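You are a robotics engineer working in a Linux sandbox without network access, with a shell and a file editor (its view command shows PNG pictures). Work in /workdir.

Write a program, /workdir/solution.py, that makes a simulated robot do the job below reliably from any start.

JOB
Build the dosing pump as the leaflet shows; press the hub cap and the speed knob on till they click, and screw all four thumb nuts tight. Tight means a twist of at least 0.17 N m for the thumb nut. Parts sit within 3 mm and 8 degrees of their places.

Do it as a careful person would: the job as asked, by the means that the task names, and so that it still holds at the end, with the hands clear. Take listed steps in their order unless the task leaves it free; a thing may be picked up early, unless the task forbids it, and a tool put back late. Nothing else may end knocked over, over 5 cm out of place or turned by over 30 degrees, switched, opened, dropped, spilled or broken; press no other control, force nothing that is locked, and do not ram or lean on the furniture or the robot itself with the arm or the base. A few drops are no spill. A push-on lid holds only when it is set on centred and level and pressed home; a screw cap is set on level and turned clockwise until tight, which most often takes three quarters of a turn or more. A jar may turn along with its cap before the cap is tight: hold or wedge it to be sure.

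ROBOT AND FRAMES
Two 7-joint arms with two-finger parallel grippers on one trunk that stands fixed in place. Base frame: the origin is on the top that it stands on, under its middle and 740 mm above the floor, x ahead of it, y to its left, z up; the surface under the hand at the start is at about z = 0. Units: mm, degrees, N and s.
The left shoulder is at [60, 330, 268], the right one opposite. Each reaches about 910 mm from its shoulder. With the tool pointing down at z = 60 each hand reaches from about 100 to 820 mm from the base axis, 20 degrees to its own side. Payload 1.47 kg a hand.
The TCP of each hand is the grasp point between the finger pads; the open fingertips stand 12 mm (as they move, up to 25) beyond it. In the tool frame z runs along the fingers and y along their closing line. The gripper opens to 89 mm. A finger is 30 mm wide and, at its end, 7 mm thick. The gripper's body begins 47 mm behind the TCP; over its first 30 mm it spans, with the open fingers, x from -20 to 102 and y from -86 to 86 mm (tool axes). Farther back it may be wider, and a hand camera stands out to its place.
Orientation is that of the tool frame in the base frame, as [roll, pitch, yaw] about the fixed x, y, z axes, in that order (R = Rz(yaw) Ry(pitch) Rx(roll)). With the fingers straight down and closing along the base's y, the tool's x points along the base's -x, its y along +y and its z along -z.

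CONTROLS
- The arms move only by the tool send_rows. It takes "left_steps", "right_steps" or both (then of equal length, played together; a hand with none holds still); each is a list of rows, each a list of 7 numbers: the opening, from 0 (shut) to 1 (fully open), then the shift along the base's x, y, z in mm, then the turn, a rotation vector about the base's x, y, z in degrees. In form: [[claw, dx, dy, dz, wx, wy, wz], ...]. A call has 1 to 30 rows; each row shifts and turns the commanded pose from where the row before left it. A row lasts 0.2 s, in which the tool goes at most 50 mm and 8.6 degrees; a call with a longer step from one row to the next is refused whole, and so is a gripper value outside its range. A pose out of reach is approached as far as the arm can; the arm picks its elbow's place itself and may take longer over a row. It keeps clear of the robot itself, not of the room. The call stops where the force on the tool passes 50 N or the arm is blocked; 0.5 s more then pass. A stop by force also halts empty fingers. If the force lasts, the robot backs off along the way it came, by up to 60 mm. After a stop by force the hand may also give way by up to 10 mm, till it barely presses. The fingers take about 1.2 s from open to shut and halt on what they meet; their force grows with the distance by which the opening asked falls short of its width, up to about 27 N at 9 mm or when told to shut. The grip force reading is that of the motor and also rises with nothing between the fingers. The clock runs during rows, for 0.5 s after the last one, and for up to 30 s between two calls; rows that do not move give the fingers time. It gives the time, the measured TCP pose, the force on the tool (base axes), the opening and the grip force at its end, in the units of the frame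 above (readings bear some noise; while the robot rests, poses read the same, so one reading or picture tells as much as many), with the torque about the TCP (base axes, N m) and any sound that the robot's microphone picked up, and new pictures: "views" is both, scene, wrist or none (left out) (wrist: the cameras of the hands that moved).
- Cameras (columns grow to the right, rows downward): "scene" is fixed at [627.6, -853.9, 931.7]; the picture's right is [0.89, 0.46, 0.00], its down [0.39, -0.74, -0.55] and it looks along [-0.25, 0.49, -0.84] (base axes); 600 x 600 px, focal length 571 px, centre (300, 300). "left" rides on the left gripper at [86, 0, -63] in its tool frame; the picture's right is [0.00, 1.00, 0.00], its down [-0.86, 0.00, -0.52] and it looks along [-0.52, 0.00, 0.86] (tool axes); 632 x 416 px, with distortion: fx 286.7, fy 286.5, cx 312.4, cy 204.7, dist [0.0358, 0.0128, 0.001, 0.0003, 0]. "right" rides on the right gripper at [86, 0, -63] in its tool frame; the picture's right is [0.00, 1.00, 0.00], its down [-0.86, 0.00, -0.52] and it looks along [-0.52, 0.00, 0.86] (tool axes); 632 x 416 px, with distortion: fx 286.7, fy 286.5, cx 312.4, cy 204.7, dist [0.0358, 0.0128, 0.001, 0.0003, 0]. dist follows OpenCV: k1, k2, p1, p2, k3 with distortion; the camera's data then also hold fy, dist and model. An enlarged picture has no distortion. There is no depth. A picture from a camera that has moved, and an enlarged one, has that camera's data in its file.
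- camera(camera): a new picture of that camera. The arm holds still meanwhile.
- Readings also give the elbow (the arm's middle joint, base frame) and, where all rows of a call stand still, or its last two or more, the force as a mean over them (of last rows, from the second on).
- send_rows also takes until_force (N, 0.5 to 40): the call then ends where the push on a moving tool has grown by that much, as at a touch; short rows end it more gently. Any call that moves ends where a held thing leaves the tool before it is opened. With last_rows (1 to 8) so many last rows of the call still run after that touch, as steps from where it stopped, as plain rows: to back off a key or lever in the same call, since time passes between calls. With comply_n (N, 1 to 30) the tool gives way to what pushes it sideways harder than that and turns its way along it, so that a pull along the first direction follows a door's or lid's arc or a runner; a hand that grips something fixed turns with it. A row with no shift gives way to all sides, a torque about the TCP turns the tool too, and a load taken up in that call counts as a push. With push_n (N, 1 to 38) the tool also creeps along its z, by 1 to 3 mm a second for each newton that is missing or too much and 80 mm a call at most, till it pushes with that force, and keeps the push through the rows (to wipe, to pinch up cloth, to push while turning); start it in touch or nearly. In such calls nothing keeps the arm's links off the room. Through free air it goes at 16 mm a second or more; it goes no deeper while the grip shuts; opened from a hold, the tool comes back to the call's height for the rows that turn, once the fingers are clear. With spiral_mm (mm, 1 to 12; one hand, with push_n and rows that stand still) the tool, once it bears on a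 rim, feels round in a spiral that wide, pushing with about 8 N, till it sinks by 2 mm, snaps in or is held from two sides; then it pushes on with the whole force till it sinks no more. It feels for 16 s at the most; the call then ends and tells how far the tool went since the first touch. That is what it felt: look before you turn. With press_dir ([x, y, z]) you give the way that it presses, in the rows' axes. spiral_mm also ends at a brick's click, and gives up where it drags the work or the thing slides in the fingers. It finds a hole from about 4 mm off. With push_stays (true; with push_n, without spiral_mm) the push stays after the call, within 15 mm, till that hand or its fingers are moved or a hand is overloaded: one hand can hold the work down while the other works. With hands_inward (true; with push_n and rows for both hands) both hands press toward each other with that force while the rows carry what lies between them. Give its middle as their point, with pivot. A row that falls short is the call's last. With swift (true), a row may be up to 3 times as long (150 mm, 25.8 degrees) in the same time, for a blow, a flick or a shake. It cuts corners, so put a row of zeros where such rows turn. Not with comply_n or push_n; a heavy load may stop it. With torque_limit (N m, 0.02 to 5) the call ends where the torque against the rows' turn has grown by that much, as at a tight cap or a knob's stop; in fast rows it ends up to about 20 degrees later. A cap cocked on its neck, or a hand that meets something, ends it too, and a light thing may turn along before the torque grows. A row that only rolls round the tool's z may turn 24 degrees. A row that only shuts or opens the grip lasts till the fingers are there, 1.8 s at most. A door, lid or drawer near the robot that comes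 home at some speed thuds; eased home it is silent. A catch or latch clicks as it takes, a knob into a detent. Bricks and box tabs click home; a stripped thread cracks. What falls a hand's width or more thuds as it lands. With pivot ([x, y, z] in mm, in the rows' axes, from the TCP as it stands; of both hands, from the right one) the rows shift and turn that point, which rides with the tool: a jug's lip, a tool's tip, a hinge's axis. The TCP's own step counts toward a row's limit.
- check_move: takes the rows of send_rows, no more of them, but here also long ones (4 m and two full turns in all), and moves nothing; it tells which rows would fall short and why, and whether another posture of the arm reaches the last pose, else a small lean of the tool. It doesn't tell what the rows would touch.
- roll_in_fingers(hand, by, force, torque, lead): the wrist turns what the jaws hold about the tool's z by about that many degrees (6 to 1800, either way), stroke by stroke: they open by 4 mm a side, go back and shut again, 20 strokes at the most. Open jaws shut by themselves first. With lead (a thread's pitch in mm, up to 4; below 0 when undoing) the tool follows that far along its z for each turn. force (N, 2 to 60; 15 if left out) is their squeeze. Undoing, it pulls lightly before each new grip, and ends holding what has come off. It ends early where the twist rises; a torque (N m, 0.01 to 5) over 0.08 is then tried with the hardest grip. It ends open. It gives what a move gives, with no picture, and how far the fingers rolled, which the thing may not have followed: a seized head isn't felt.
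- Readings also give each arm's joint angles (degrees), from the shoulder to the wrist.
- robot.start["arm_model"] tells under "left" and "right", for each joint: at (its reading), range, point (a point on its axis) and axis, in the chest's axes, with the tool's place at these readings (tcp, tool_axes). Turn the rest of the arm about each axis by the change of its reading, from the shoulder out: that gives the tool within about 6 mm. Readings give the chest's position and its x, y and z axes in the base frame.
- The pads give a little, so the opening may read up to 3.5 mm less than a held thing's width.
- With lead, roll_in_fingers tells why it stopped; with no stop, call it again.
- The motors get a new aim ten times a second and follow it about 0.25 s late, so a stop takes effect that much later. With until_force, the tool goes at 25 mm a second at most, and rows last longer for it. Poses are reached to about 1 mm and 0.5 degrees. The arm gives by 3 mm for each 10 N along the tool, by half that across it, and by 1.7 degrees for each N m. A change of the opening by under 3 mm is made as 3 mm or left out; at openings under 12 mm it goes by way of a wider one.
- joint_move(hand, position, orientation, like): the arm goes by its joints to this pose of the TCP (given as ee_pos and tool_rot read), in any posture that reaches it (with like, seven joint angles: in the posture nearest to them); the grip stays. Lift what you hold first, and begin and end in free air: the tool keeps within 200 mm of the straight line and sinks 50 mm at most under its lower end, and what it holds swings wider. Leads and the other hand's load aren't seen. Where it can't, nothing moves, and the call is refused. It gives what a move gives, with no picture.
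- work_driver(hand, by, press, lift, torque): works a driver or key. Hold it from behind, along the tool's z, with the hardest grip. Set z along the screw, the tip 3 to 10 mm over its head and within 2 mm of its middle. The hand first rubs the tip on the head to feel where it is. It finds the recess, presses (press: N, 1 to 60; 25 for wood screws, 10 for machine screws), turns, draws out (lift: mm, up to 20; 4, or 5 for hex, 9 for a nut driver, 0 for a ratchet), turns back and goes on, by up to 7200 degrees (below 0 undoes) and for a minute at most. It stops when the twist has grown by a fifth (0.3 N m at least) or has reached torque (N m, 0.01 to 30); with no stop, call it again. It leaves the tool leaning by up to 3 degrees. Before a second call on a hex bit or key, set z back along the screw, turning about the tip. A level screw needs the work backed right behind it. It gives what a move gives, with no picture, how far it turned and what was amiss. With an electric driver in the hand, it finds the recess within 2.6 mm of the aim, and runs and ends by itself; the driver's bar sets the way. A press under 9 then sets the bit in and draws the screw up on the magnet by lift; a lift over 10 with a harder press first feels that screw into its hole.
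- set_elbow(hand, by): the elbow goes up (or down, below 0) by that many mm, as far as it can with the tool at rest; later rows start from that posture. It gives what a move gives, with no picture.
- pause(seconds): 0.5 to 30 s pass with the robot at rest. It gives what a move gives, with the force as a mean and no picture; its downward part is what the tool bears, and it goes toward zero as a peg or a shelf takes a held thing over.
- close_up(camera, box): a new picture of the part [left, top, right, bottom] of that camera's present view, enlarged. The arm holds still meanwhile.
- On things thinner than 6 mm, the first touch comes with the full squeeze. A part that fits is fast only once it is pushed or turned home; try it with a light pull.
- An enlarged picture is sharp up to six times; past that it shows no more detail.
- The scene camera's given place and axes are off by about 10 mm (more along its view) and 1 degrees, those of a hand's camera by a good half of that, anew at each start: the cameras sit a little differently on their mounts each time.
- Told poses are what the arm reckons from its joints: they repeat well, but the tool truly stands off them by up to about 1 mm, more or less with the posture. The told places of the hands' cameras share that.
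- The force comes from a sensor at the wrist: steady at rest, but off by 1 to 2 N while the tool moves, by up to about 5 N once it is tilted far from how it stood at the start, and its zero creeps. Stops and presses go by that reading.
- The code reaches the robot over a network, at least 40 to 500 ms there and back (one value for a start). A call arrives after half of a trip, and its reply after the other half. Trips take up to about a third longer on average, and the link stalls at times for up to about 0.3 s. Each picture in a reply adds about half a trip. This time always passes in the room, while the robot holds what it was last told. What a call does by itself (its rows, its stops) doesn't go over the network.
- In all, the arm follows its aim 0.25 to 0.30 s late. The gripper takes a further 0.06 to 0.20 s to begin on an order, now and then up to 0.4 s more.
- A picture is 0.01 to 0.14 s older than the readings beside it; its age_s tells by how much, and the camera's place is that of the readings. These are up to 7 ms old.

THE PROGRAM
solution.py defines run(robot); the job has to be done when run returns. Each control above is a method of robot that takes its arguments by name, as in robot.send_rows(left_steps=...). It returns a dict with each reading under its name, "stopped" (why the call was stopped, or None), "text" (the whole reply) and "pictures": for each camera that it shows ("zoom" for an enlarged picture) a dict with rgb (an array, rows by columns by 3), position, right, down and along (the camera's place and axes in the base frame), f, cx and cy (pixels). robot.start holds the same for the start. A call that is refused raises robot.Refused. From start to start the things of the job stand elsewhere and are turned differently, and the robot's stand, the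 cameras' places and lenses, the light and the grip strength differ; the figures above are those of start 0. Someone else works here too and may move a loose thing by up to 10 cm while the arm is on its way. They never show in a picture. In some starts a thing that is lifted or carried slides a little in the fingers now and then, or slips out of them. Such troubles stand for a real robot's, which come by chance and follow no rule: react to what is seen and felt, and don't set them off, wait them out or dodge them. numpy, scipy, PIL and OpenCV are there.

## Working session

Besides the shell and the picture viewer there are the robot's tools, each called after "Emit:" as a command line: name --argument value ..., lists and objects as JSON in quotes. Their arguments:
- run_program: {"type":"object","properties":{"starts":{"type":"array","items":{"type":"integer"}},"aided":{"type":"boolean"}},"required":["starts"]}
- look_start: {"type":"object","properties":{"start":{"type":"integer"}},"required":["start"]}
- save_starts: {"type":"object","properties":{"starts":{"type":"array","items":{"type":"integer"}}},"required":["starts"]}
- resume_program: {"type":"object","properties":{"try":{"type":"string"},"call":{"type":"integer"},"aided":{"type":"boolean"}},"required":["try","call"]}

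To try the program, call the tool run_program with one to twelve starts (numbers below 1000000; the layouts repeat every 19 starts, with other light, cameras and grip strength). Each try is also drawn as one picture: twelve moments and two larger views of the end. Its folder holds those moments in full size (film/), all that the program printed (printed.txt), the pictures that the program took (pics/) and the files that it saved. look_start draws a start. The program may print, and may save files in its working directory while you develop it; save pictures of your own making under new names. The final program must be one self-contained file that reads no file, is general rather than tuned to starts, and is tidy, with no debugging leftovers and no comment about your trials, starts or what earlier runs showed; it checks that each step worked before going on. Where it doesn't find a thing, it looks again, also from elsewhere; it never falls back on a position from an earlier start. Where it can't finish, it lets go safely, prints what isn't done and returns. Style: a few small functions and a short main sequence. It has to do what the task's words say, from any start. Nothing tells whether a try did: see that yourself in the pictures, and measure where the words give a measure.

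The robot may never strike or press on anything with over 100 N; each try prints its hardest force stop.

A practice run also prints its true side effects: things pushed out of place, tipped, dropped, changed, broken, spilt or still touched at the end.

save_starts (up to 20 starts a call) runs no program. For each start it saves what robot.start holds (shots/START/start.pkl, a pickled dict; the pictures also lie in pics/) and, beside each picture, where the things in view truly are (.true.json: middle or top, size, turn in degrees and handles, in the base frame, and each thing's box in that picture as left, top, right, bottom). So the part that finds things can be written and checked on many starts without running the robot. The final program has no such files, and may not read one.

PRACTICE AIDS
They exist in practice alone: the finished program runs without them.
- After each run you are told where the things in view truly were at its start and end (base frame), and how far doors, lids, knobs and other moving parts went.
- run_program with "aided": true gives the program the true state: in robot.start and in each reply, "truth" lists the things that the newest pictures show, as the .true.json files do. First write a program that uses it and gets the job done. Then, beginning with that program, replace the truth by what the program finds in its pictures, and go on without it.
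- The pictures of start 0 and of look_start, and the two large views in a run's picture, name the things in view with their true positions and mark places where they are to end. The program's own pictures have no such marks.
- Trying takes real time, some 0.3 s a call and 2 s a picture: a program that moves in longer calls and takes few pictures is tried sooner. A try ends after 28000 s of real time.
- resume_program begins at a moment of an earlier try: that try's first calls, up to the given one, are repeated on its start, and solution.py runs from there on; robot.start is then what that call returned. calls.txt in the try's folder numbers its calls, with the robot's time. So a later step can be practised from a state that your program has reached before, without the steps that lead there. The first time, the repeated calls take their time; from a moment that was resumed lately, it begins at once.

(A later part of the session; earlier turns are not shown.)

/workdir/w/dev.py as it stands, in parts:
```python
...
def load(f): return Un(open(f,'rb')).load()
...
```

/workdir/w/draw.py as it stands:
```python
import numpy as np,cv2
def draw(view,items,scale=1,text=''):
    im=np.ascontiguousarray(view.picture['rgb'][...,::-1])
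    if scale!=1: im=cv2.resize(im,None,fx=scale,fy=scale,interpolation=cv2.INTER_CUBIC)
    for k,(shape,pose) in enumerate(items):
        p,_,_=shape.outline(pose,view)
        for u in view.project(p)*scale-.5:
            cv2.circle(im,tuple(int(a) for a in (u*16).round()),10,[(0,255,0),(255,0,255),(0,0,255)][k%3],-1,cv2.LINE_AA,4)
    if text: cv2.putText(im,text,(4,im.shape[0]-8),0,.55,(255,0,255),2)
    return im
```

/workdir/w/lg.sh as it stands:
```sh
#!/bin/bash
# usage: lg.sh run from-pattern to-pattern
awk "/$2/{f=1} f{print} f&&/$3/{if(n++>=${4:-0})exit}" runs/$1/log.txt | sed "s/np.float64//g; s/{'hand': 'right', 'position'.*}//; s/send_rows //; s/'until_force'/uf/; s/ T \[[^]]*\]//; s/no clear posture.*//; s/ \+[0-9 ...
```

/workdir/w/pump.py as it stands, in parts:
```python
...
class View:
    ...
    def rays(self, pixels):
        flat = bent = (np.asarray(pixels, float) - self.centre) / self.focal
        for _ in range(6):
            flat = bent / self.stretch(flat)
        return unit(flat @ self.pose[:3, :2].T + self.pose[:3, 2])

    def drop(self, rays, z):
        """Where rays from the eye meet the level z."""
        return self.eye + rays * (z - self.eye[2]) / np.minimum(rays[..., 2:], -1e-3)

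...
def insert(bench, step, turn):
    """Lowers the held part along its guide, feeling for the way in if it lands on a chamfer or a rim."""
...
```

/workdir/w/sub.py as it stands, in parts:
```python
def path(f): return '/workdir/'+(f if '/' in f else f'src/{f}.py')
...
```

View /workdir/w/m1.png

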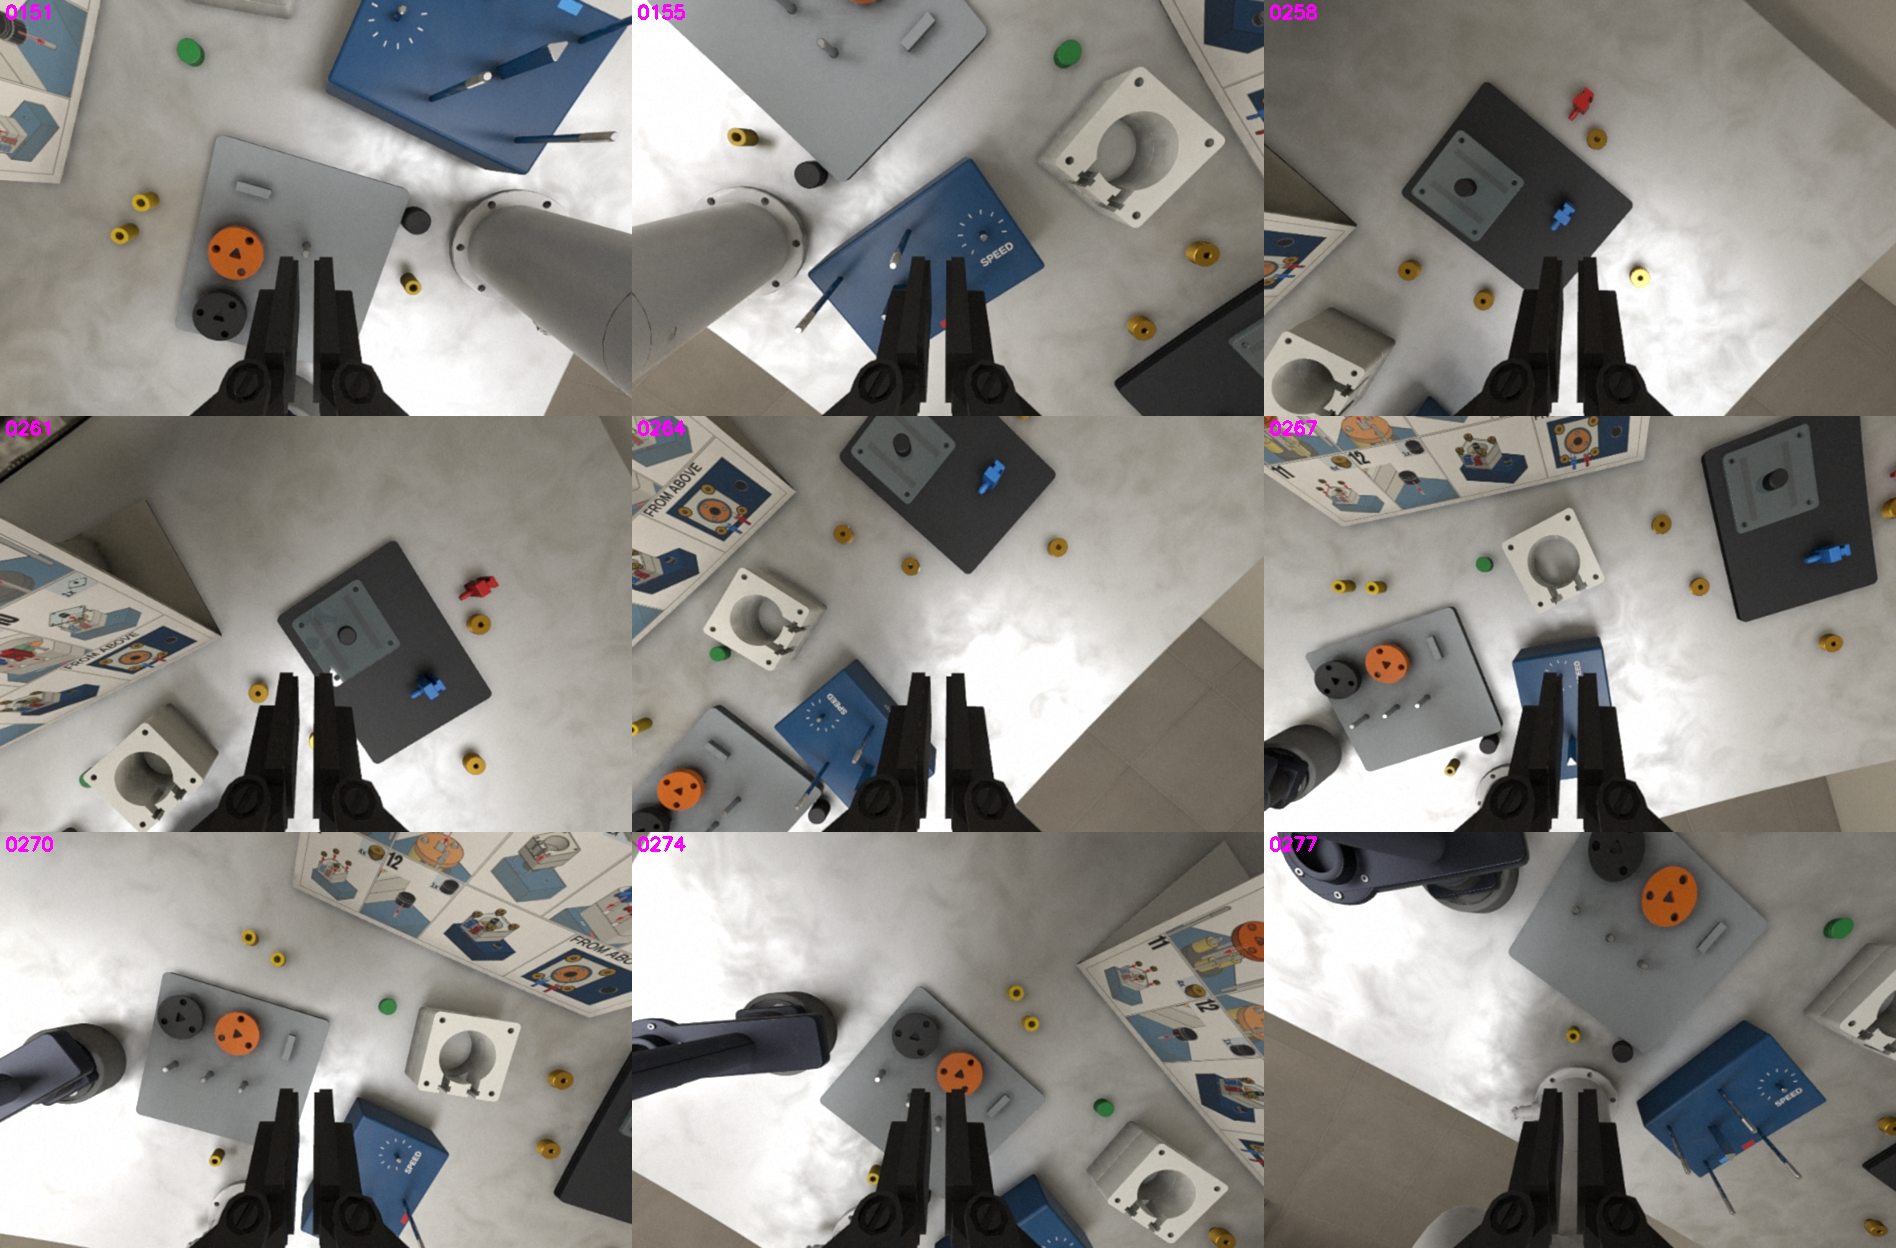

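```bash
cd /workdir && python3 - <<'E'
import sys; sys.path.insert(0,'/workdir/w')
from dev import *
v,pose,w=load('runs/035_start118/view0151.pkl')
for px in ((295,385),(300,400)): print(v.drop(v.rays(px),0), v.drop(v.rays(px),12))
im=v.picture['rgb'][316:,230:380,::-1]; cv2.imwrite('w/m1.png',cv2.resize(im,None,fx=5,fy=5,interpolation=cv2.INTER_CUBIC))
E
grep -iE "thud|heard|sound" runs/035_start118/calls.txt runs/035_start118/log.txt | head; sed -n 135,142p runs/035_start118/calls.txt | cut -c1-300; cat runs/035_start118/printed.txt | tail; ls runs/035_start118/film
```

```text
[ 17.55 -27.06   0.  ] [ 26.87 -33.66  12.  ]
[ -4.22 -21.51   0.  ] [  5.93 -28.31  12.  ]
135 272.1 s send_rows
136 273.8 s send_rows
137 274.1 s check_move
138 275.8 s send_rows
139 277.0 s send_rows
140 278.4 s send_rows
141 279.8 s send_rows
142 281.4 s send_rows
Trying again, since the arm stopped in row 5 (right hand): the held thing left the tool; the commanded pose is now the measured one.
Stopped, since the thrust washer was not found. Not done: thrust washer, drive disc, roller pin, roller pin, roller pin, roller, roller, roller, keeper disc, hub cap, track housing, inlet fitting, outlet fitting, cover, thumb nut, thumb nut, thumb nut, thumb nut, speed knob

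00_0s.png
01_22s.png
02_54s.png
03_91s.png
04_119s.png
05_157s.png
06_214s.png
07_267s.png
08_336s.png
09_416s.png
10_545s.png
11_666s.png
```

View /workdir/w/m1.png

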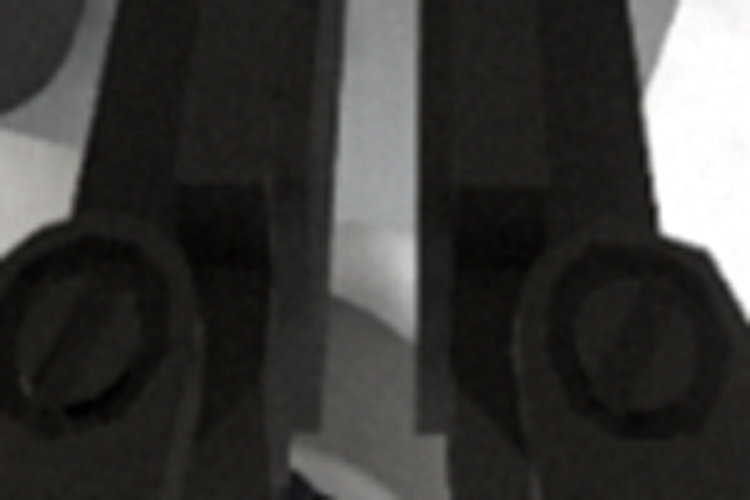

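```bash
cd /workdir && python3 - <<'E'
import cv2,numpy as np
a,b=[cv2.imread(f'runs/035_start118/film/{n}.png') for n in ('00_0s','11_666s')]
print(a.shape); cv2.imwrite('w/m1.png',cv2.resize(np.hstack([a,b]),None,fx=1.6,fy=1.6,interpolation=cv2.INTER_CUBIC))
E
```

```text
(400, 640, 3)
```

View /workdir/w/m1.png

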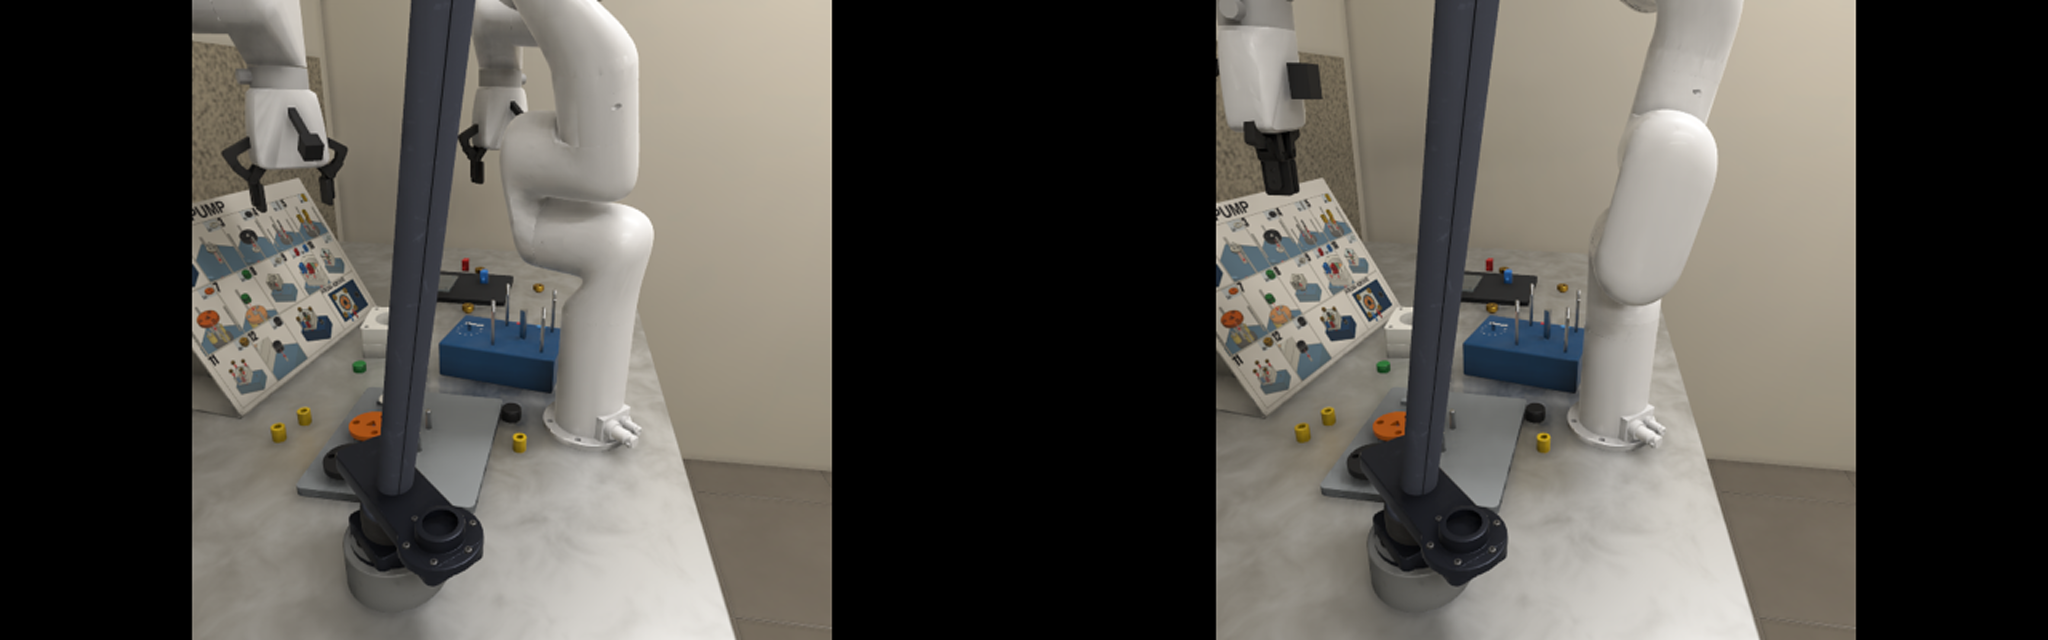

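```bash
cd /workdir && W=220 w/lg.sh 035_start121 "STEP 16" "Trying" 1 | head -60; W=220 w/lg.sh 035_start123 "STEP 16" "Trying" 1 | head -40
```

```text
[ 922  1824s] === STEP 16 thumb nut
[ 923  1824s]   check: (row 8: the arm is stretched; short by 3.0 mm and 0.0 degrees; 
[ 924  1824s]   check: (row 8: the arm is stretched; short by 11.0 mm and 1.0 degrees; 
[ 925  1824s]   check: (row 8: the arm is stretched; short by 28.0 mm and 3.0 degrees; 
[ 926  1824s]   check: (row 9: the arm is stretched; short by 32.0 mm and 2.0 degrees; 
[ 927  1824s]   check: (row 8: the arm is stretched; short by 11.0 mm and 1.0 degrees; 
[ 928  1824s]   check: (row 8: the arm is stretched; short by 28.0 mm and 2.0 degrees; 
[ 929  1824s]   check: (row 9: the arm is stretched; short by 32.0 mm and 1.0 degrees; 
[ 930  1824s]   check: (row 8: the arm is stretched; short by 11.0 mm and 0.0 degrees; 
[ 931  1824s]   check: (row 8: the arm is stretched; short by 28.0 mm and 1.0 degrees; 
[ 932  1824s]   check: (row 8: the arm is stretched; short by 5.0 mm and 1.0 degrees; 
[ 933  1824s]   check: (row 8: the arm is stretched; short by 11.0 mm and 2.0 degrees; 
[ 934  1824s]   check: (row 8: the arm is stretched; short by 29.0 mm and 5.0 degrees; 
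[ 935  1824s]   check: (row 8: the arm is stretched; short by 3.0 mm and 0.0 degrees; 
[ 936  1824s]   check: (row 8: the arm is stretched; short by 11.0 mm and 0.0 degrees; 
[ 937  1824s]   check: (row 8: the arm is stretched; short by 28.0 mm and 0.0 degrees; 
[ 938  1824s]   check: (row 9: the arm is stretched; short by 8.0 mm and 1.0 degrees; 
[ 939  1824s]   check: (row 9: the arm is stretched; short by 20.0 mm and 2.0 degrees; 
[ 940  1824s]   check: (row 9: the arm is stretched; short by 33.0 mm and 4.0 degrees; 
[ 941  1824s]   check: (row 9: the arm is stretched; short by 5.0 mm and 0.0 degrees; 
[ 942  1824s]   check: (row 9: the arm is stretched; short by 16.0 mm and 0.0 degrees; 
[ 943  1824s]   check: (row 9: the arm is stretched; short by 30.0 mm and 1.0 degrees; 
[ 944  1824s]   check: (row 9: the arm is stretched; short by 8.0 mm and 1.0 degrees; 
[ 945  1824s]   check: (row 9: the arm is stretched; short by 20.0 mm and 2.0 degrees; 
[ 946  1824s]   check: (row 9: the arm is stretched; short by 33.0 mm and 3.0 degrees; 
[ 947  1824s]   check: (row 9: the arm is stretched; short by 8.0 mm and 1.0 degrees; 
[ 948  1824s]   check: (row 9: the arm is stretched; short by 20.0 mm and 2.0 degrees; 
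[ 949  1824s]   check: (row 9: the arm is stretched; short by 33.0 mm and 4.0 degrees; 
[ 950  1824s]   check: (row 9: the arm is stretched; short by 8.0 mm and 1.0 degrees; 
[ 951  1824s]   check: (row 9: the arm is stretched; short by 20.0 mm and 3.0 degrees; 
[ 952  1824s]   check: (row 9: the arm is stretched; short by 33.0 mm and 5.0 degrees; 
[ 953  1824s]   check: (row 9: the arm is stretched; short by 8.0 mm and 1.0 degrees; 
[ 954  1824s]   check: (row 9: the arm is stretched; short by 20.0 mm and 4.0 degrees; 
[ 955  1824s]   check: (row 9: the arm is stretched; short by 33.0 mm and 6.0 degrees; 
[ 956  1824s]   check: (row 9: the arm is stretched; short by 8.0 mm and 1.0 degrees; 
[ 957  1824s]   check: (row 9: the arm is stretched; short by 20.0 mm and 1.0 degrees; 
[ 958  1824s]   check: (row 9: the arm is stretched; short by 33.0 mm and 2.0 degrees; 
[ 959  1824s]   check: (row 11: the arm is stretched; short by 23.0 mm and 6.0 degrees; 
[ 960  1824s]   check: (row 10: the arm is stretched; short by 10.0 mm and 3.0 degrees; 
[ 961  1824s]   check: (row 10: the arm is stretched; short by 7.0 mm and 2.0 degrees; 
[ 962  1824s]   check: (row 12: the arm is stretched; short by 22.0 mm and 8.0 degrees; 
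[ 963  1824s]   check: (row 12: the arm is stretched; short by 22.0 mm and 8.0 degrees; 
[ 964  1824s]   check: (row 11: the arm is stretched; short by 24.0 mm and 8.0 degrees; 
[ 965  1824s]   check: (row 10: the arm is stretched; short by 9.0 mm and 2.0 degrees; 
[ 966  1824s]   check: (row 10: the arm is stretched; short by 28.0 mm and 8.0 degrees; 
[ 967  1824s]   check: (row 9: the arm is stretched; short by 4.0 mm and 1.0 degrees; 
[ 968  1824s]   check: (row 9: the arm is stretched; short by 9.0 mm and 2.0 degrees; 
[ 969  1824s]   check: (row 9: the arm is stretched; short by 22.0 mm and 5.0 degrees; 
[ 970  1824s]   check: (row 9: the arm is stretched; short by 34.0 mm and 8.0 degrees; 
[ 971  1824s]   check: (row 8: the arm is stretched; short by 5.0 mm and 1.0 degrees; 
[ 972  1824s]   check: (row 8: the arm is stretched; short by 15.0 mm and 3.0 degrees; 
[ 973  1824s]   check: (row 8: the arm is stretched; short by 31.0 mm and 7.0 degrees; 
[ 974  1824s]   check: (row 9: the arm is stretched; short by 9.0 mm and 1.0 degrees; 
[ 975  1824s]   check: (row 9: the arm is stretched; short by 21.0 mm and 3.0 degrees; 
[ 976  1824s]   check: (row 9: the arm is stretched; short by 34.0 mm and 5.0 degrees; 
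[ 976  1824s] direct thumb nut (772.0,-540.9,0.4 y0.1 l0.0) None
[ 978  1824s] direct thumb nut (527.9,-658.3,0.4 y0.0 l0.0) ('pick', '(527.9,-658.3,30.4 roll260 tilt-0.0 wr572)', 'turn', 45)
[ 981  1853s]   travel -> (527.9,-659.2,90.6 roll260 tilt0.2 wr572) [-23.  29. -14. 102.   9.  50. -86.]
[ 982  1853s]   fit#447 NUT (527.5,-658.1,0.4 y-135.1 l0.0) d=[-0.42  0.17  0.  ] t=[ 0.    0.   -0.11] share=0.75 spread=0.74 len=209
[ 984  1857s]   n=7 {uf: 6} [ 527.4 -658.3   30. ] w 31.7 F [-0.3 -0.2  0.7] 
[ 571  1156s] === STEP 16 thumb nut
[ 573  1156s] direct thumb nut (440.4,-238.0,-0.9 y0.3 l0.0) ('pick', '(440.4,-238.0,29.1 roll182 tilt-0.0 wr391)', 'turn', 135)
[ 577  1163s]   set_elbow n=0 {'hand': 'right', 'by': 100} [ 440.1 -238.    88.3] w 31.7 F [ 0.8 -0.3  0. ] J [-12.  -1.  26. 144.   1.  37.  -3.] OOR: row 1
[ 577  1163s]   travel -> (440.1,-238.0,88.3 roll182 tilt-0.1 wr392) [-12.  -1.  26. 144.   1.  37.  -3.]
[ 578  1163s]   fit#194 NUT (440.3,-238.2,-0.9 y-164.7 l0.0) d=[-0.19 -0.19  0.  ] t=[ 0.    0.   -0.04] share=0.74 spread=0.73 len=209
[ 580  1166s]   n=7 {uf: 6} [ 439.7 -238.2   28.6] w 31.7 F [ 0.8 -0.3 -0.1] 
[ 580  1166s]   feel left 0.7 off goal [-0.55 -0.04 -0.49] [-0.22  0.04 -0.07]
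[ 582  1170s] taken w 24.5 hold [ 0.57  0.   29.4 ] nominal [ 0.    0.   29.99]
[ 584  1173s]   travel -> (192.8,-395.2,210.3 roll185 tilt0.1 wr147) [-30. -76.   2. 168.   2.  89.  -8.]
[ 585  1173s]   fit#195 LANDMARKS (245.9,-415.9,-1.0 y23.4 l0.0) d=[-0.15 -0.03 -0.  ] t=[ 0.    0.   -0.01] share=0.57 spread=0.48 len=44
[ 586  1173s]   fit#196 guide16 (246.0,-415.9,-1.0 y23.4 l0.0) d=[0.1  0.05 0.  ] t=[ 0.  0. -0.] share=0.67 spread=0.57 len=44
[ 587  1173s]   fit#197 NUT (193.1,-395.2,181.7 y158.3 l0.2) d=[-0.29  0.22  0.79] t=[-0.17  0.01 -0.02] share=0.78 spread=0.76 len=139
[ 587  1173s] hold [ 0.22 -0.07 28.6 ] axis [ -0.05  -0.16 -57.3 ] w 24.5
[ 587  1173s] aim (193.2,-395.1,150.6 roll185 tilt-0.1 wr149)
[ 589  1178s]   n=9 {uf: 6} [ 192.9 -395.3  161.4] w 24.5 F [ 0.7  0.3 -0.1] 
[ 589  1178s]   feel left 0.5 off goal [-0.31 -0.22 10.77] [-0.15 -0.06  0.01]
[ 590  1179s]   n=4 {uf: 6} [ 192.9 -394.8  156.9] w 24.5 F [0.7 0.3 0.6] stopped in row 4 TOUCH
[ 590  1179s]   feel left 3.0 off goal [-0.31  0.28  6.27] [ 0.11 -0.03  0.01]
[ 593  1182s]   fit#198 NUT (193.7,-395.2,128.7 y158.4 l0.2) d=[ 0.34 -0.2   0.35] t=[ 0.21 -0.02  0.04] share=0.60 spread=0.58 len=211
[ 597  1185s]   travel -> (193.7,-394.9,189.9 roll192 tilt0.0 wr149) [-27. -77.   0. 171.   1.  86. -12.]
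[ 598  1185s]   fit#199 LANDMARKS (241.3,-420.6,-1.0 y23.4 l0.0) d=[-4.67 -4.67  0.  ] t=[0. 0. 0.] share=0.00 spread=0.00 len=0
[ 600  1188s]   travel -> (271.2,-405.5,358.9 roll180 tilt-0.1 wr225) [-28. -49.   5. 134.   4.  95.  -5.]
[ 601  1188s]   fit#200 LANDMARKS (246.7,-416.3,-1.3 y23.2 l0.0) d=[-1.22 13.36 -0.28] t=[ 0.   0.  29.8] share=0.46 spread=0.46 len=434
Trying again, since the pump is not where it was.
[ 605  1194s]   joint_move n=0  [ 456.1 -471.   340.4] w 30.2 F [ 1.  -0.3 -0.1] J [-22. -11.   2. 110.   0.  81.  -0.] 
[ 609  1198s]   travel -> (194.8,-394.9,188.6 roll190 tilt0.0 wr149) [-20. -77.  -4. 172.  -4.  86.  -6.]
[ 610  1198s]   fit#201 LANDMARKS (241.6,-421.4,-1.3 y23.2 l0.0) d=[-5.14 -5.14  0.  ] t=[0. 0. 0.] share=0.00 spread=0.00 len=0
[ 612  1202s]   travel -> (271.5,-405.5,358.3 roll180 tilt-0.2 wr226) [-21. -49.   0. 134.   0.  95.  -1.]
[ 613  1202s]   fit#202 LANDMARKS (247.1,-416.1,-1.5 y23.2 l0.0) d=[-1.6  14.01 -0.21] t=[ 0.    0.   30.07] share=0.47 spread=0.47 len=435
Trying again, since the pump is not where it was.
```

```bash
cd /workdir && W=220 w/lg.sh 035_start121 "\[ 98[0-9] " "END" | grep -v "check:" | head -60;  W=220 w/lg.sh 035_start121 "STEP 0" "STEP 1" | grep -v "check:" | head -90
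```

```text
[ 981  1853s]   travel -> (527.9,-659.2,90.6 roll260 tilt0.2 wr572) [-23.  29. -14. 102.   9.  50. -86.]
[ 982  1853s]   fit#447 NUT (527.5,-658.1,0.4 y-135.1 l0.0) d=[-0.42  0.17  0.  ] t=[ 0.    0.   -0.11] share=0.75 spread=0.74 len=209
[ 984  1857s]   n=7 {uf: 6} [ 527.4 -658.3   30. ] w 31.7 F [-0.3 -0.2  0.7] 
[ 984  1857s]   feel left 0.4 off goal [-0.11 -0.15 -0.39] [ 0.14 -0.   -0.21]
[ 986  1861s] taken w 23.2 hold [ 0.25  0.   29.7 ] nominal [ 0.    0.   29.99]
[ 988  1864s]   travel -> (411.9,-374.9,212.7 roll191 tilt-0.1 wr355) [ -5. -21.  -2. 141.  -1.  61. -10.]
[ 989  1864s]   fit#448 LANDMARKS (408.4,-318.1,0.4 y139.3 l0.0) d=[0.17 0.32 0.32] t=[0.   0.   0.34] share=0.65 spread=0.62 len=118
[ 990  1864s]   fit#449 guide16 (408.4,-318.1,0.4 y139.3 l0.0) d=[-0.03 -0.05  0.  ] t=[0. 0. 0.] share=0.77 spread=0.66 len=42
[ 991  1864s]   fit#450 NUT (412.0,-374.8,182.6 y-176.0 l0.1) d=[-0.11  0.21 -0.41] t=[ 0.12 -0.06  0.02] share=0.79 spread=0.76 len=125
[ 991  1864s] hold [ 0.17 -0.24 30.11] axis [ -0.07   0.11 -57.3 ] w 23.2
[ 991  1864s] aim (412.4,-374.7,153.5 roll191 tilt-0.1 wr356)
[ 993  1870s]   n=8 {uf: 6} [ 412.7 -374.6  164.4] w 23.2 F [-0.4  0.2  0.2] 
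[ 993  1870s]   feel left 0.3 off goal [ 0.26  0.12 10.92] [ 0.    0.1  -0.12]
[ 994  1872s]   n=4 {uf: 6} [ 412.4 -374.9  159.4] w 23.2 F [-0.4 -0.1  1.2] stopped in row 4 TOUCH
[ 994  1872s]   feel left 2.6 off goal [-0.04 -0.18  5.92] [-0.1   0.17 -0.09]
[ 997  1875s]   fit#451 NUT (412.4,-374.4,130.1 y-175.8 l0.3) d=[-0.14  0.08  0.44] t=[-0.08  0.28 -0.05] share=0.81 spread=0.79 len=209
[1001  1880s]   travel -> (412.0,-374.5,191.0 roll157 tilt0.1 wr355) [-10. -20.   3. 143.   1.  56.  22.]
[1002  1880s]   fit#452 LANDMARKS (405.8,-313.5,0.4 y139.3 l0.0) d=[-2.61  4.59  0.  ] t=[0.   0.   0.04] share=0.54 spread=0.00 len=7
[1003  1883s]   n=7 {uf: 6} [ 410.8 -370.1  168.8] w 29.5 F [-1.5  0.8  3.2] stopped in row 7 TOUCH
[1003  1883s]   feel left 7.8 off goal [-1.64  4.62 15.32] [-0.32 -0.16 -0.  ]
Trying again, since something is in the way of the thumb nut.
[1008  1890s]   joint_move n=0  [ 477.4 -377.2  340. ] w 29.2 F [-0.6 -0.1  0.7] J [ -6. -11.  -0. 111.  -0.  81.  -0.] 
[1012  1895s]   travel -> (409.3,-369.6,191.6 roll156 tilt0.2 wr351) [ -9. -21.   2. 144.   1.  57.  23.]
[1013  1895s]   fit#453 LANDMARKS (407.4,-315.3,0.4 y139.3 l0.0) d=[ 1.63 -1.79 -0.02] t=[ 0.    0.   -0.03] share=0.39 spread=0.23 len=24
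[1014  1898s]   n=7 {uf: 6} [ 411.6 -371.3  167.9] w 29.5 F [-0.7 -0.3  1.6] stopped in row 7 TOUCH
[1014  1898s]   feel left 6.8 off goal [-0.84  3.42 14.42] [-0.19 -0.12 -0.1 ]
Trying again, since something is in the way of the thumb nut.
[1019  1905s]   joint_move n=0  [ 476.9 -377.6  340. ] w 29.2 F [-0.3  0.3  0.9] J [ -6. -11.  -1. 111.  -0.  81.   0.] 
[1023  1910s]   travel -> (411.5,-371.6,190.7 roll156 tilt0.3 wr353) [ -8. -20.   2. 144.   0.  56.  23.]
[1024  1910s]   fit#454 LANDMARKS (405.4,-312.5,0.4 y139.3 l0.0) d=[-2.03  2.78  0.  ] t=[0.   0.   0.02] share=0.60 spread=0.01 len=7
[1025  1913s]   n=7 {uf: 6} [ 410.2 -370.2  168.4] w 29.5 F [-0.7  0.   1.7] stopped in row 7 TOUCH
[1025  1913s]   feel left 7.5 off goal [-2.24  4.52 14.92] [-0.24 -0.21 -0.1 ]
Trying again, since something is in the way of the thumb nut.
[1030  1921s]   joint_move n=0  [ 477.9 -377.3  340.4] w 29.2 F [-0.4  0.1  0.3] J [ -5. -11.  -1. 110.  -0.  81.   0.] 
[1032  1924s]   travel -> (605.0,-549.9,285.5 roll180 tilt25.2 wr460) [-13.   4. -10. 112.   1.  39.  -0.]
[1035  1927s]   travel -> (646.0,-381.2,285.8 roll180 tilt25.2 wr461) [ -4.   4.  -1. 112.  -0.  39.   0.]
[1038  1930s]   travel -> (414.6,-458.8,335.3 roll181 tilt25.1 wr250) [-14. -40.  -5. 142.  -4.  52.   3.]
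[1041  1933s]   travel -> (394.6,-270.3,340.8 roll180 tilt20.0 wr237) [  4. -44.   5. 142.   4.  63.  -4.]
[1044  1936s]   travel -> (286.3,-103.1,310.6 roll180 tilt20.3 wr216) [ 26. -51.  14. 149.  16.  62. -13.]
[1047  1940s]   travel -> (176.0,-10.0,291.2 roll179 tilt19.9 wr238) [ 41. -48.  23. 149.  24.  59. -19.]
[1050  1942s]   travel -> (72.0,-151.0,303.0 roll151 tilt10.5 wr130) [ 49. -79.  18. 153.  19.  95.  -7.]
[1054  1956s]   travel -> (734.8,-529.3,116.8 roll180 tilt20.0 wr601) [-21.  39.   5.  87.  -5.  34.   3.]
[1055  1956s]   fit#455 NUT (772.2,-540.6,0.4 y-0.1 l0.0) d=[0.16 0.39 0.  ] t=[ 0.    0.   -0.14] share=0.80 spread=0.78 len=197
[1055  1956s]   fit#456 ROLLER (771.0,-532.7,9.4 y28.0 l90.0) d=[ 3.75 -0.51 -1.  ] t=[88.04 21.98 21.98] share=0.23 spread=0.22 len=108
[1055  1956s]   fit#457 ROLLER (764.9,-546.9,8.5 y126.5 l72.7) d=[ 0.09  0.34 -0.53] t=[-35.61 -35.28  93.86] share=0.27 spread=0.24 len=154
[1055  1956s]   fit#458 NUT (772.2,-540.6,0.4 y-0.2 l0.0) d=[-0.  0.  0.] t=[ 0.    0.   -0.09] share=0.79 spread=0.78 len=197
[1055  1956s]   fit#459 ROLLER (764.8,-546.8,8.4 y126.0 l72.8) d=[-0.03  0.02 -0.11] t=[ 0.02  0.04 -0.51] share=0.27 spread=0.24 len=154
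[1055  1956s] noted thumb nut (772.2,-540.6,0.4 y-0.2 l0.0)
[1055  1956s] examine thumb nut [ 772.   -541.      0.43] -> ('thumb nut', array([ 772.16, -540.61,    8.4 ]), '(772.2,-540.6,0.4 y-0.2 l0.0)')
[1058  1970s]   set_elbow n=0 {'hand': 'right', 'by': 100} [ 156.4 -235.2  118. ] w 29.2 F [-0.6  0.1  0.9] J [ 36. -47.   9. 171.   6.  76.  -5.] OOR: row 1
[1058  1970s]   travel -> (156.4,-235.2,118.0 roll180 tilt-20.1 wr238) [ 36. -47.   9. 171.   6.  76.  -5.]
[1059  1970s]   fit#460 KNOB (126.6,-263.2,0.4 y0.0 l0.0) d=[-1.42 -0.18  0.  ] t=[0.   0.   0.03] share=0.44 spread=0.43 len=184
[1059  1970s]   fit#461 KNOB (123.6,-265.8,13.4 y131.2 l86.7) d=[ 2.27  3.29 -0.05] t=[ 11.23  77.23 102.62] share=0.30 spread=0.29 len=194
[1059  1970s]   fit#462 KNOB (126.6,-263.2,0.4 y0.1 l0.0) d=[-0. -0.  0.] t=[0.   0.   0.04] share=0.44 spread=0.43 len=184
[1061  1975s]   travel -> (166.8,-252.8,119.3 roll168 tilt-20.2 wr231) [ 24. -49.   4. 172.   8.  77.   8.]
[1062  1975s]   fit#463 KNOB (126.4,-263.1,0.4 y-0.2 l0.0) d=[-1.62 -0.13  0.  ] t=[ 0.   0.  -0.2] share=0.53 spread=0.52 len=188
[1062  1975s]   fit#464 KNOB (122.3,-263.9,12.9 y103.6 l84.1) d=[ 3.12  0.82 -0.18] t=[ 62.77  41.4  102.86] share=0.34 spread=0.33 len=203
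[1062  1975s]   fit#465 KNOB (126.5,-263.2,0.4 y-0.1 l0.0) d=[-0.13  0.02  0.  ] t=[ 0.    0.   -0.09] share=0.47 spread=0.46 len=372
[1062  1975s]   fit#466 KNOB (126.4,-263.2,0.4 y-0.3 l0.0) d=[ 0.06 -0.04  0.  ] t=[ 0.    0.   -0.15] share=0.47 spread=0.46 len=372
[1062  1975s] noted speed knob (126.4,-263.2,0.4 y-0.3 l0.0)
[ 128   276s] === STEP 0 thrust washer
[ 130   276s] direct thrust washer (275.5,-119.9,20.4 y-0.3 l0.0) ('pick', '(275.5,-119.9,44.4 roll240 tilt-0.0 wr301)', 'turn', 0)
[ 133   286s]   travel -> (275.0,-119.9,104.2 roll240 tilt-0.1 wr300) [ 50. -22.  -6. 161.  -4.  41. -58.]
[ 134   286s]   fit#123 WASHER (275.6,-120.1,20.4 y-75.2 l0.0) d=[ 0.14 -0.23  0.  ] t=[0.   0.   0.12] share=0.79 spread=0.77 len=261
[ 136   290s]   n=7 {uf: 6} [ 275.4 -120.5   44. ] w 36.4 F [-0.4  0.2  0.5] 
[ 136   290s]   feel left 0.6 off goal [-0.22 -0.4  -0.4 ] [-0.03  0.1  -0.07]
[ 138   293s] taken w 30.1 hold [-0.2   0.   24.57] nominal [ 0.    0.   23.97]
[ 140   300s]   travel -> (410.1,-317.2,181.7 roll137 tilt0.2 wr351) [  8. -20.  -5. 145.  -3.  55.  45.]
[ 141   300s]   fit#124 LANDMARKS (409.5,-317.5,0.4 y139.7 l0.0) d=[-0.23 -0.2  -0.01] t=[0.   0.   0.08] share=0.67 spread=0.65 len=184
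[ 142   300s]   fit#125 SHAFT (409.2,-317.5,0.4 y139.3 l0.0) d=[-0.27 -0.05 -0.  ] t=[ 0.    0.   -0.38] share=0.54 spread=0.53 len=170
[ 143   300s]   fit#126 WASHER (409.8,-316.7,157.3 y139.3 l0.1) d=[-0.13  0.56  0.21] t=[ 0.26  0.04 -0.05] share=0.68 spread=0.66 len=208
[ 143   300s] hold [-0.67 -0.35 24.36] axis [  0.2    0.17 -57.3 ] w 30.1
[ 143   300s] aim (409.5,-318.1,86.8 roll137 tilt0.2 wr350)
[ 145   306s]   n=8 {uf: 6} [ 410.3 -318.   136.1] w 0.0 F [-0.7 -0.1  0.6] stopped in row 6 (right hand): the held thing left the tool; the commanded pose is now the measured one
[ 145   306s]   feel left 3.4 off goal [ 0.83  0.13 49.32] [-0.07  0.06  0.18]
[ 146   307s]   n=4 {'push_n': 5} [ 410.4 -317.9  136.1] w 0.0 F [-0.6 -0.2  0.5] stopped in row 2 (right hand): the held thing left the tool; the commanded pose is now the measured one
[ 148   310s]   n=4 {'push_n': 5} [ 410.8 -317.9  136.1] w 0.0 F [-3.   0.   4.9] 
[ 150   313s]   n=4 {'push_n': 5} [ 410.7 -317.9  136.1] w 0.0 F [-0.5 -1.1  3.5] 
[ 152   315s]   n=4 {'push_n': 5} [ 410.7 -318.   136.1] w 0.0 F [0.2 1.3 3.2] 
Trying again, since the thrust washer has slipped out.
[ 160   329s]   joint_move n=0  [ 479.9 -313.2  339.7] w 5.9 F [-0.5  0.   0. ] J [  2. -11.  -0. 111.  -0.  81.   0.] 
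[ 162   331s]   travel -> (410.0,-318.0,230.1 roll180 tilt-0.1 wr351) [  2. -23.  -0. 139.   0.  64.  -0.]
[ 163   331s]   fit#127 WASHER (424.7,-313.9,112.0 y0.0 l0.0) d=[13.9   4.06  0.  ] t=[0.   0.   0.05] share=0.18 spread=0.16 len=270
[ 163   331s]   fit#128 WASHER (388.8,-340.0,20.4 y0.0 l0.0) d=[-21.98 -21.98   0.  ] t=[0. 0. 0.] share=0.00 spread=0.00 len=0
[ 163   331s]   fit#129 WASHER (409.6,-317.3,62.4 y0.0 l0.0) d=[-1.23  0.74  0.  ] t=[0.   0.   0.02] share=0.60 spread=0.59 len=231
[ 163   331s]   fit#130 WASHER (428.2,-313.1,118.0 y-1.7 l23.3) d=[16.84  4.33  0.53] t=[ -4.25 -15.    -2.22] share=0.27 spread=0.27 len=249
[ 163   331s]   fit#131 WASHER (388.8,-339.2,25.8 y0.0 l22.0) d=[-21.98 -21.98   0.  ] t=[0. 0. 0.] share=0.00 spread=0.00 len=0
[ 163   331s]   fit#132 WASHER (411.0,-317.5,66.5 y0.1 l3.3) d=[ 0.15  0.57 -1.2 ] t=[-24.69  -1.96  -0.28] share=0.52 spread=0.51 len=229
[ 163   331s]   fit#133 WASHER (409.6,-317.3,62.4 y0.1 l0.0) d=[-0. -0.  0.] t=[0.   0.   0.04] share=0.60 spread=0.59 len=231
[ 166   338s]   set_elbow n=0 {'hand': 'right', 'by': 100} [ 389.5 -284.7  223.5] w 5.9 F [-1.1  0.  -0.2] J [  0. -33.  17. 150. -12.  56.  80.] OOR: row 1
[ 166   338s]   travel -> (389.5,-284.7,223.5 roll96 tilt20.1 wr304) [  0. -33.  17. 150. -12.  56.  80.]
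[ 167   338s]   fit#134 WASHER (409.9,-317.4,112.0 y-0.0 l0.0) d=[-0.86  0.64  0.  ] t=[ 0.    0.   -0.03] share=0.16 spread=0.14 len=248
[ 167   338s]   fit#135 WASHER (388.8,-340.0,20.4 y0.0 l0.0) d=[-21.98 -21.98   0.  ] t=[0. 0. 0.] share=0.00 spread=0.00 len=0
[ 167   338s]   fit#136 WASHER (409.3,-317.4,62.4 y-0.0 l0.0) d=[-1.53  0.59  0.  ] t=[ 0.    0.   -0.04] share=0.57 spread=0.56 len=239
[ 167   338s]   fit#137 WASHER (410.2,-317.0,117.2 y-0.2 l31.6) d=[ 0.43  0.96 -0.33] t=[-19.15  31.21   5.24] share=0.21 spread=0.21 len=262
[ 167   338s]   fit#138 WASHER (388.8,-339.2,25.8 y0.0 l22.0) d=[-21.98 -21.98   0.  ] t=[0. 0. 0.] share=0.00 spread=0.00 len=0
[ 167   338s]   fit#139 WASHER (409.3,-317.6,63.7 y-0.2 l4.4) d=[-1.5   0.5  -3.96] t=[-26.31   0.88  -0.02] share=0.59 spread=0.58 len=263
[ 167   338s]   fit#140 WASHER (409.3,-317.4,62.4 y-0.0 l0.0) d=[-0.22 -0.09  0.  ] t=[ 0.    0.   -0.03] share=0.48 spread=0.47 len=470
[ 167   338s]   fit#141 WASHER (409.1,-317.5,62.3 y-0.3 l3.9) d=[-0.08  0.11 -1.44] t=[ 2.55  2.63 -0.22] share=0.56 spread=0.56 len=466
[ 167   338s] noted thrust washer (409.1,-317.5,62.3 y-0.3 l3.9)
[ 167   338s] examine thrust washer [ 410.8  -318.    112.42] -> ('thrust washer', array([ 409.22, -317.39,   64.26]), '(409.1,-317.5,62.3 y-0.3 l3.9)')
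[ 167   338s] direct thrust washer (409.1,-317.5,62.3 y-0.3 l3.9) None
[ 167   338s] righting thrust washer (409.1,-317.5,62.3 y-0.3 l3.9) None
Trying again, since the thrust washer cannot be gripped where it lies.
[ 171   350s]   joint_move n=0  [ 437.9 -147.5  340.1] w 5.9 F [-0.4 -0.2  0. ] J [ 23. -12.   3. 111.   0.  81.  -0.] 
[ 171   350s] direct thrust washer (409.1,-317.5,62.3 y-0.3 l3.9) None
[ 171   350s] righting thrust washer (409.1,-317.5,62.3 y-0.3 l3.9) None
Trying again, since the thrust washer cannot be gripped where it lies.
[ 175   357s]   joint_move n=0  [ 437.1 -146.   340.1] w 5.9 F [-0.4 -0.3  0.2] J [ 23. -12.   3. 111.   0.  81.  -0.] 
[ 177   361s]   travel -> (605.5,-550.4,286.7 roll180 tilt25.0 wr462) [ -2.   4. -20. 112.   3.  40.  -2.]
[ 180   364s]   travel -> (646.2,-380.6,286.2 roll180 tilt25.0 wr462) [  6.   4. -12. 112.   1.  39.  -1.]
[ 183   368s]   travel -> (415.5,-459.2,336.3 roll180 tilt24.9 wr252) [ -2. -41. -14. 142. -14.  54.  11.]
[ 186   371s]   travel -> (394.5,-270.3,341.4 roll180 tilt19.9 wr238) [ 15. -44.  -4. 141.  -4.  63.   3.]
[ 189   374s]   travel -> (286.6,-103.5,311.0 roll180 tilt20.2 wr217) [ 37. -49.   6. 149.   7.  60.  -6.]
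[ 192   377s]   travel -> (176.1,-10.0,290.9 roll179 tilt19.9 wr238) [ 52. -46.  15. 149.  15.  56. -12.]
[ 195   380s]   travel -> (72.2,-150.8,302.6 roll151 tilt10.2 wr131) [ 59. -76.  14. 153.  14.  92.   0.]
[ 196   380s] large HOUSING (220.8,-384.3,0.4 y-106.6 l0.0)
[ 199   392s]   set_elbow n=0 {'hand': 'right', 'by': 100} [ 277.6 -402.7  192.1] w 5.9 F [0.3 0.1 0. ] J [  2. -30. -18. 148.  -7.  81.   8.] OOR: row 1
[ 199   392s]   travel -> (277.6,-402.7,192.1 roll180 tilt-20.1 wr333) [  2. -30. -18. 148.  -7.  81.   8.]
[ 200   392s]   fit#142 HOUSING (219.5,-384.5,0.4 y-106.5 l0.0) d=[-1.3 -0.2 -0. ] t=[  -0.     -0.   -106.47] share=0.71 spread=0.72 len=872
[ 200   392s]   fit#143 HOUSING (219.5,-384.5,0.4 y-106.5 l0.0) d=[-0. -0.  0.] t=[0. 0. 0.] share=0.71 spread=0.72 len=872
[ 200   392s] noted track housing (219.5,-384.5,0.4 y-106.5 l0.0)
[ 200   392s] examine track housing [ 220.83 -384.31    0.43] -> ('track housing', array([ 219.52, -384.51,   28.4 ]), '(219.5,-384.5,0.4 y-106.5 l0.0)')
[ 200   392s] large COVER (630.4,-460.4,20.4 y45.8 l0.0)
[ 202   400s]   travel -> (629.6,-460.8,198.8 roll180 tilt0.0 wr584) [  2.  24. -18.  91.   8.  66.  -5.]
[ 203   400s]   fit#144 COVER (628.3,-461.9,12.4 y45.9 l0.0) d=[-2.09 -1.54  0.  ] t=[ 0.    0.   45.86] share=0.36 spread=0.35 len=729
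[ 203   400s]   fit#145 COVER (630.9,-460.0,20.4 y45.9 l0.0) d=[0.49 0.32 0.  ] t=[ 0.    0.   45.87] share=0.77 spread=0.77 len=730
[ 203   400s]   fit#146 COVER (630.9,-460.0,20.4 y45.9 l0.0) d=[-0. -0. -0.] t=[0. 0. 0.] share=0.77 spread=0.77 len=730
[ 203   400s] noted cover (630.9,-460.0,20.4 y45.9 l0.0)
[ 203   400s] examine cover [ 630.43 -460.35   20.43] -> ('cover', array([ 630.92, -460.04,   30.43]), '(630.9,-460.0,20.4 y45.9 l0.0)')
[ 205   407s]   travel -> (227.0,-70.9,152.8 roll180 tilt-0.2 wr309) [ 43. -27.  15. 155.   8.  52.  -7.]
[ 206   407s]   fit#147 KEEPER (225.7,-73.8,12.4 y78.8 l0.0) d=[-0.7  -3.08 -0.  ] t=[ 0.    0.   78.81] share=0.24 spread=0.24 len=374
[ 206   407s]   fit#148 KEEPER (226.2,-70.5,20.4 y75.2 l0.0) d=[-0.28  0.21  0.  ] t=[ 0.    0.   75.24] share=0.81 spread=0.80 len=374
[ 206   407s]   fit#149 KEEPER (226.2,-70.5,20.4 y75.2 l0.0) d=[ 0. -0.  0.] t=[ 0.    0.   -0.03] share=0.81 spread=0.80 len=374
[ 206   407s] noted keeper disc (226.2,-70.5,20.4 y75.2 l0.0)
[ 206   407s] examine keeper disc [226.44 -70.72  20.43] -> ('keeper disc', array([226.16, -70.51,  23.93]), '(226.2,-70.5,20.4 y75.2 l0.0)')
[ 208   410s]   travel -> (173.1,-18.6,154.6 roll180 tilt0.1 wr331) [ 49. -23.  21. 151.  10.  51.  -8.]
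[ 209   410s]   fit#150 DRIVE (171.2,-21.6,12.4 y78.5 l0.0) d=[-2.13 -3.86  0.  ] t=[ 0.    0.   78.47] share=0.25 spread=0.23 len=370
[ 209   410s]   fit#151 DRIVE (173.2,-17.3,20.4 y75.2 l0.0) d=[-0.13  0.44  0.  ] t=[ 0.    0.   75.23] share=0.72 spread=0.71 len=366
[ 209   410s]   fit#152 DRIVE (173.2,-17.3,20.4 y75.2 l0.0) d=[-0. -0. -0.] t=[ 0.    0.   -0.02] share=0.72 spread=0.71 len=366
[ 209   410s] noted drive disc (173.2,-17.3,20.4 y75.2 l0.0)
[ 209   410s] examine drive disc [173.37 -17.72  20.43] -> ('drive disc', array([173.25, -17.28,  24.93]), '(173.2,-17.3,20.4 y75.2 l0.0)')
[ 211   414s]   travel -> (276.0,-120.4,137.6 roll180 tilt0.2 wr300) [ 36. -27.   8. 158.   5.  48.  -4.]
[ 212   414s]   fit#153 WASHER (283.6,-115.7,12.4 y0.0 l0.0) d=[7.59 4.45 0.  ] t=[0.   0.   0.04] share=0.07 spread=0.07 len=267
[ 212   414s]   fit#154 WASHER (276.7,-114.5,20.4 y-0.1 l0.0) d=[0.71 5.65 0.  ] t=[ 0.    0.   -0.07] share=0.07 spread=0.07 len=267
[ 212   414s]   fit#155 WASHER (276.0,-118.9,17.6 y-0.2 l22.8) d=[ 0.1   2.04 -0.2 ] t=[-44.83   0.67   0.02] share=0.09 spread=0.09 len=270
[ 212   414s]   fit#156 WASHER (282.9,-118.0,26.0 y1.0 l20.9) d=[6.44 2.7  0.14] t=[-36.25 -14.92  -3.91] share=0.08 spread=0.08 len=260
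[ 212   414s]   fit#157 WASHER (276.0,-119.0,17.4 y-0.5 l23.1) d=[-0.07 -0.1  -0.2 ] t=[-0.26 -0.4  -0.31] share=0.09 spread=0.09 len=267
[ 212   414s] examine thrust washer [ 275.97 -120.18   20.43] -> None
[ 214   418s]   travel -> (99.3,-99.5,137.2 roll179 tilt0.1 wr233) [ 63. -47.  19. 169.  16.  57. -12.]
```

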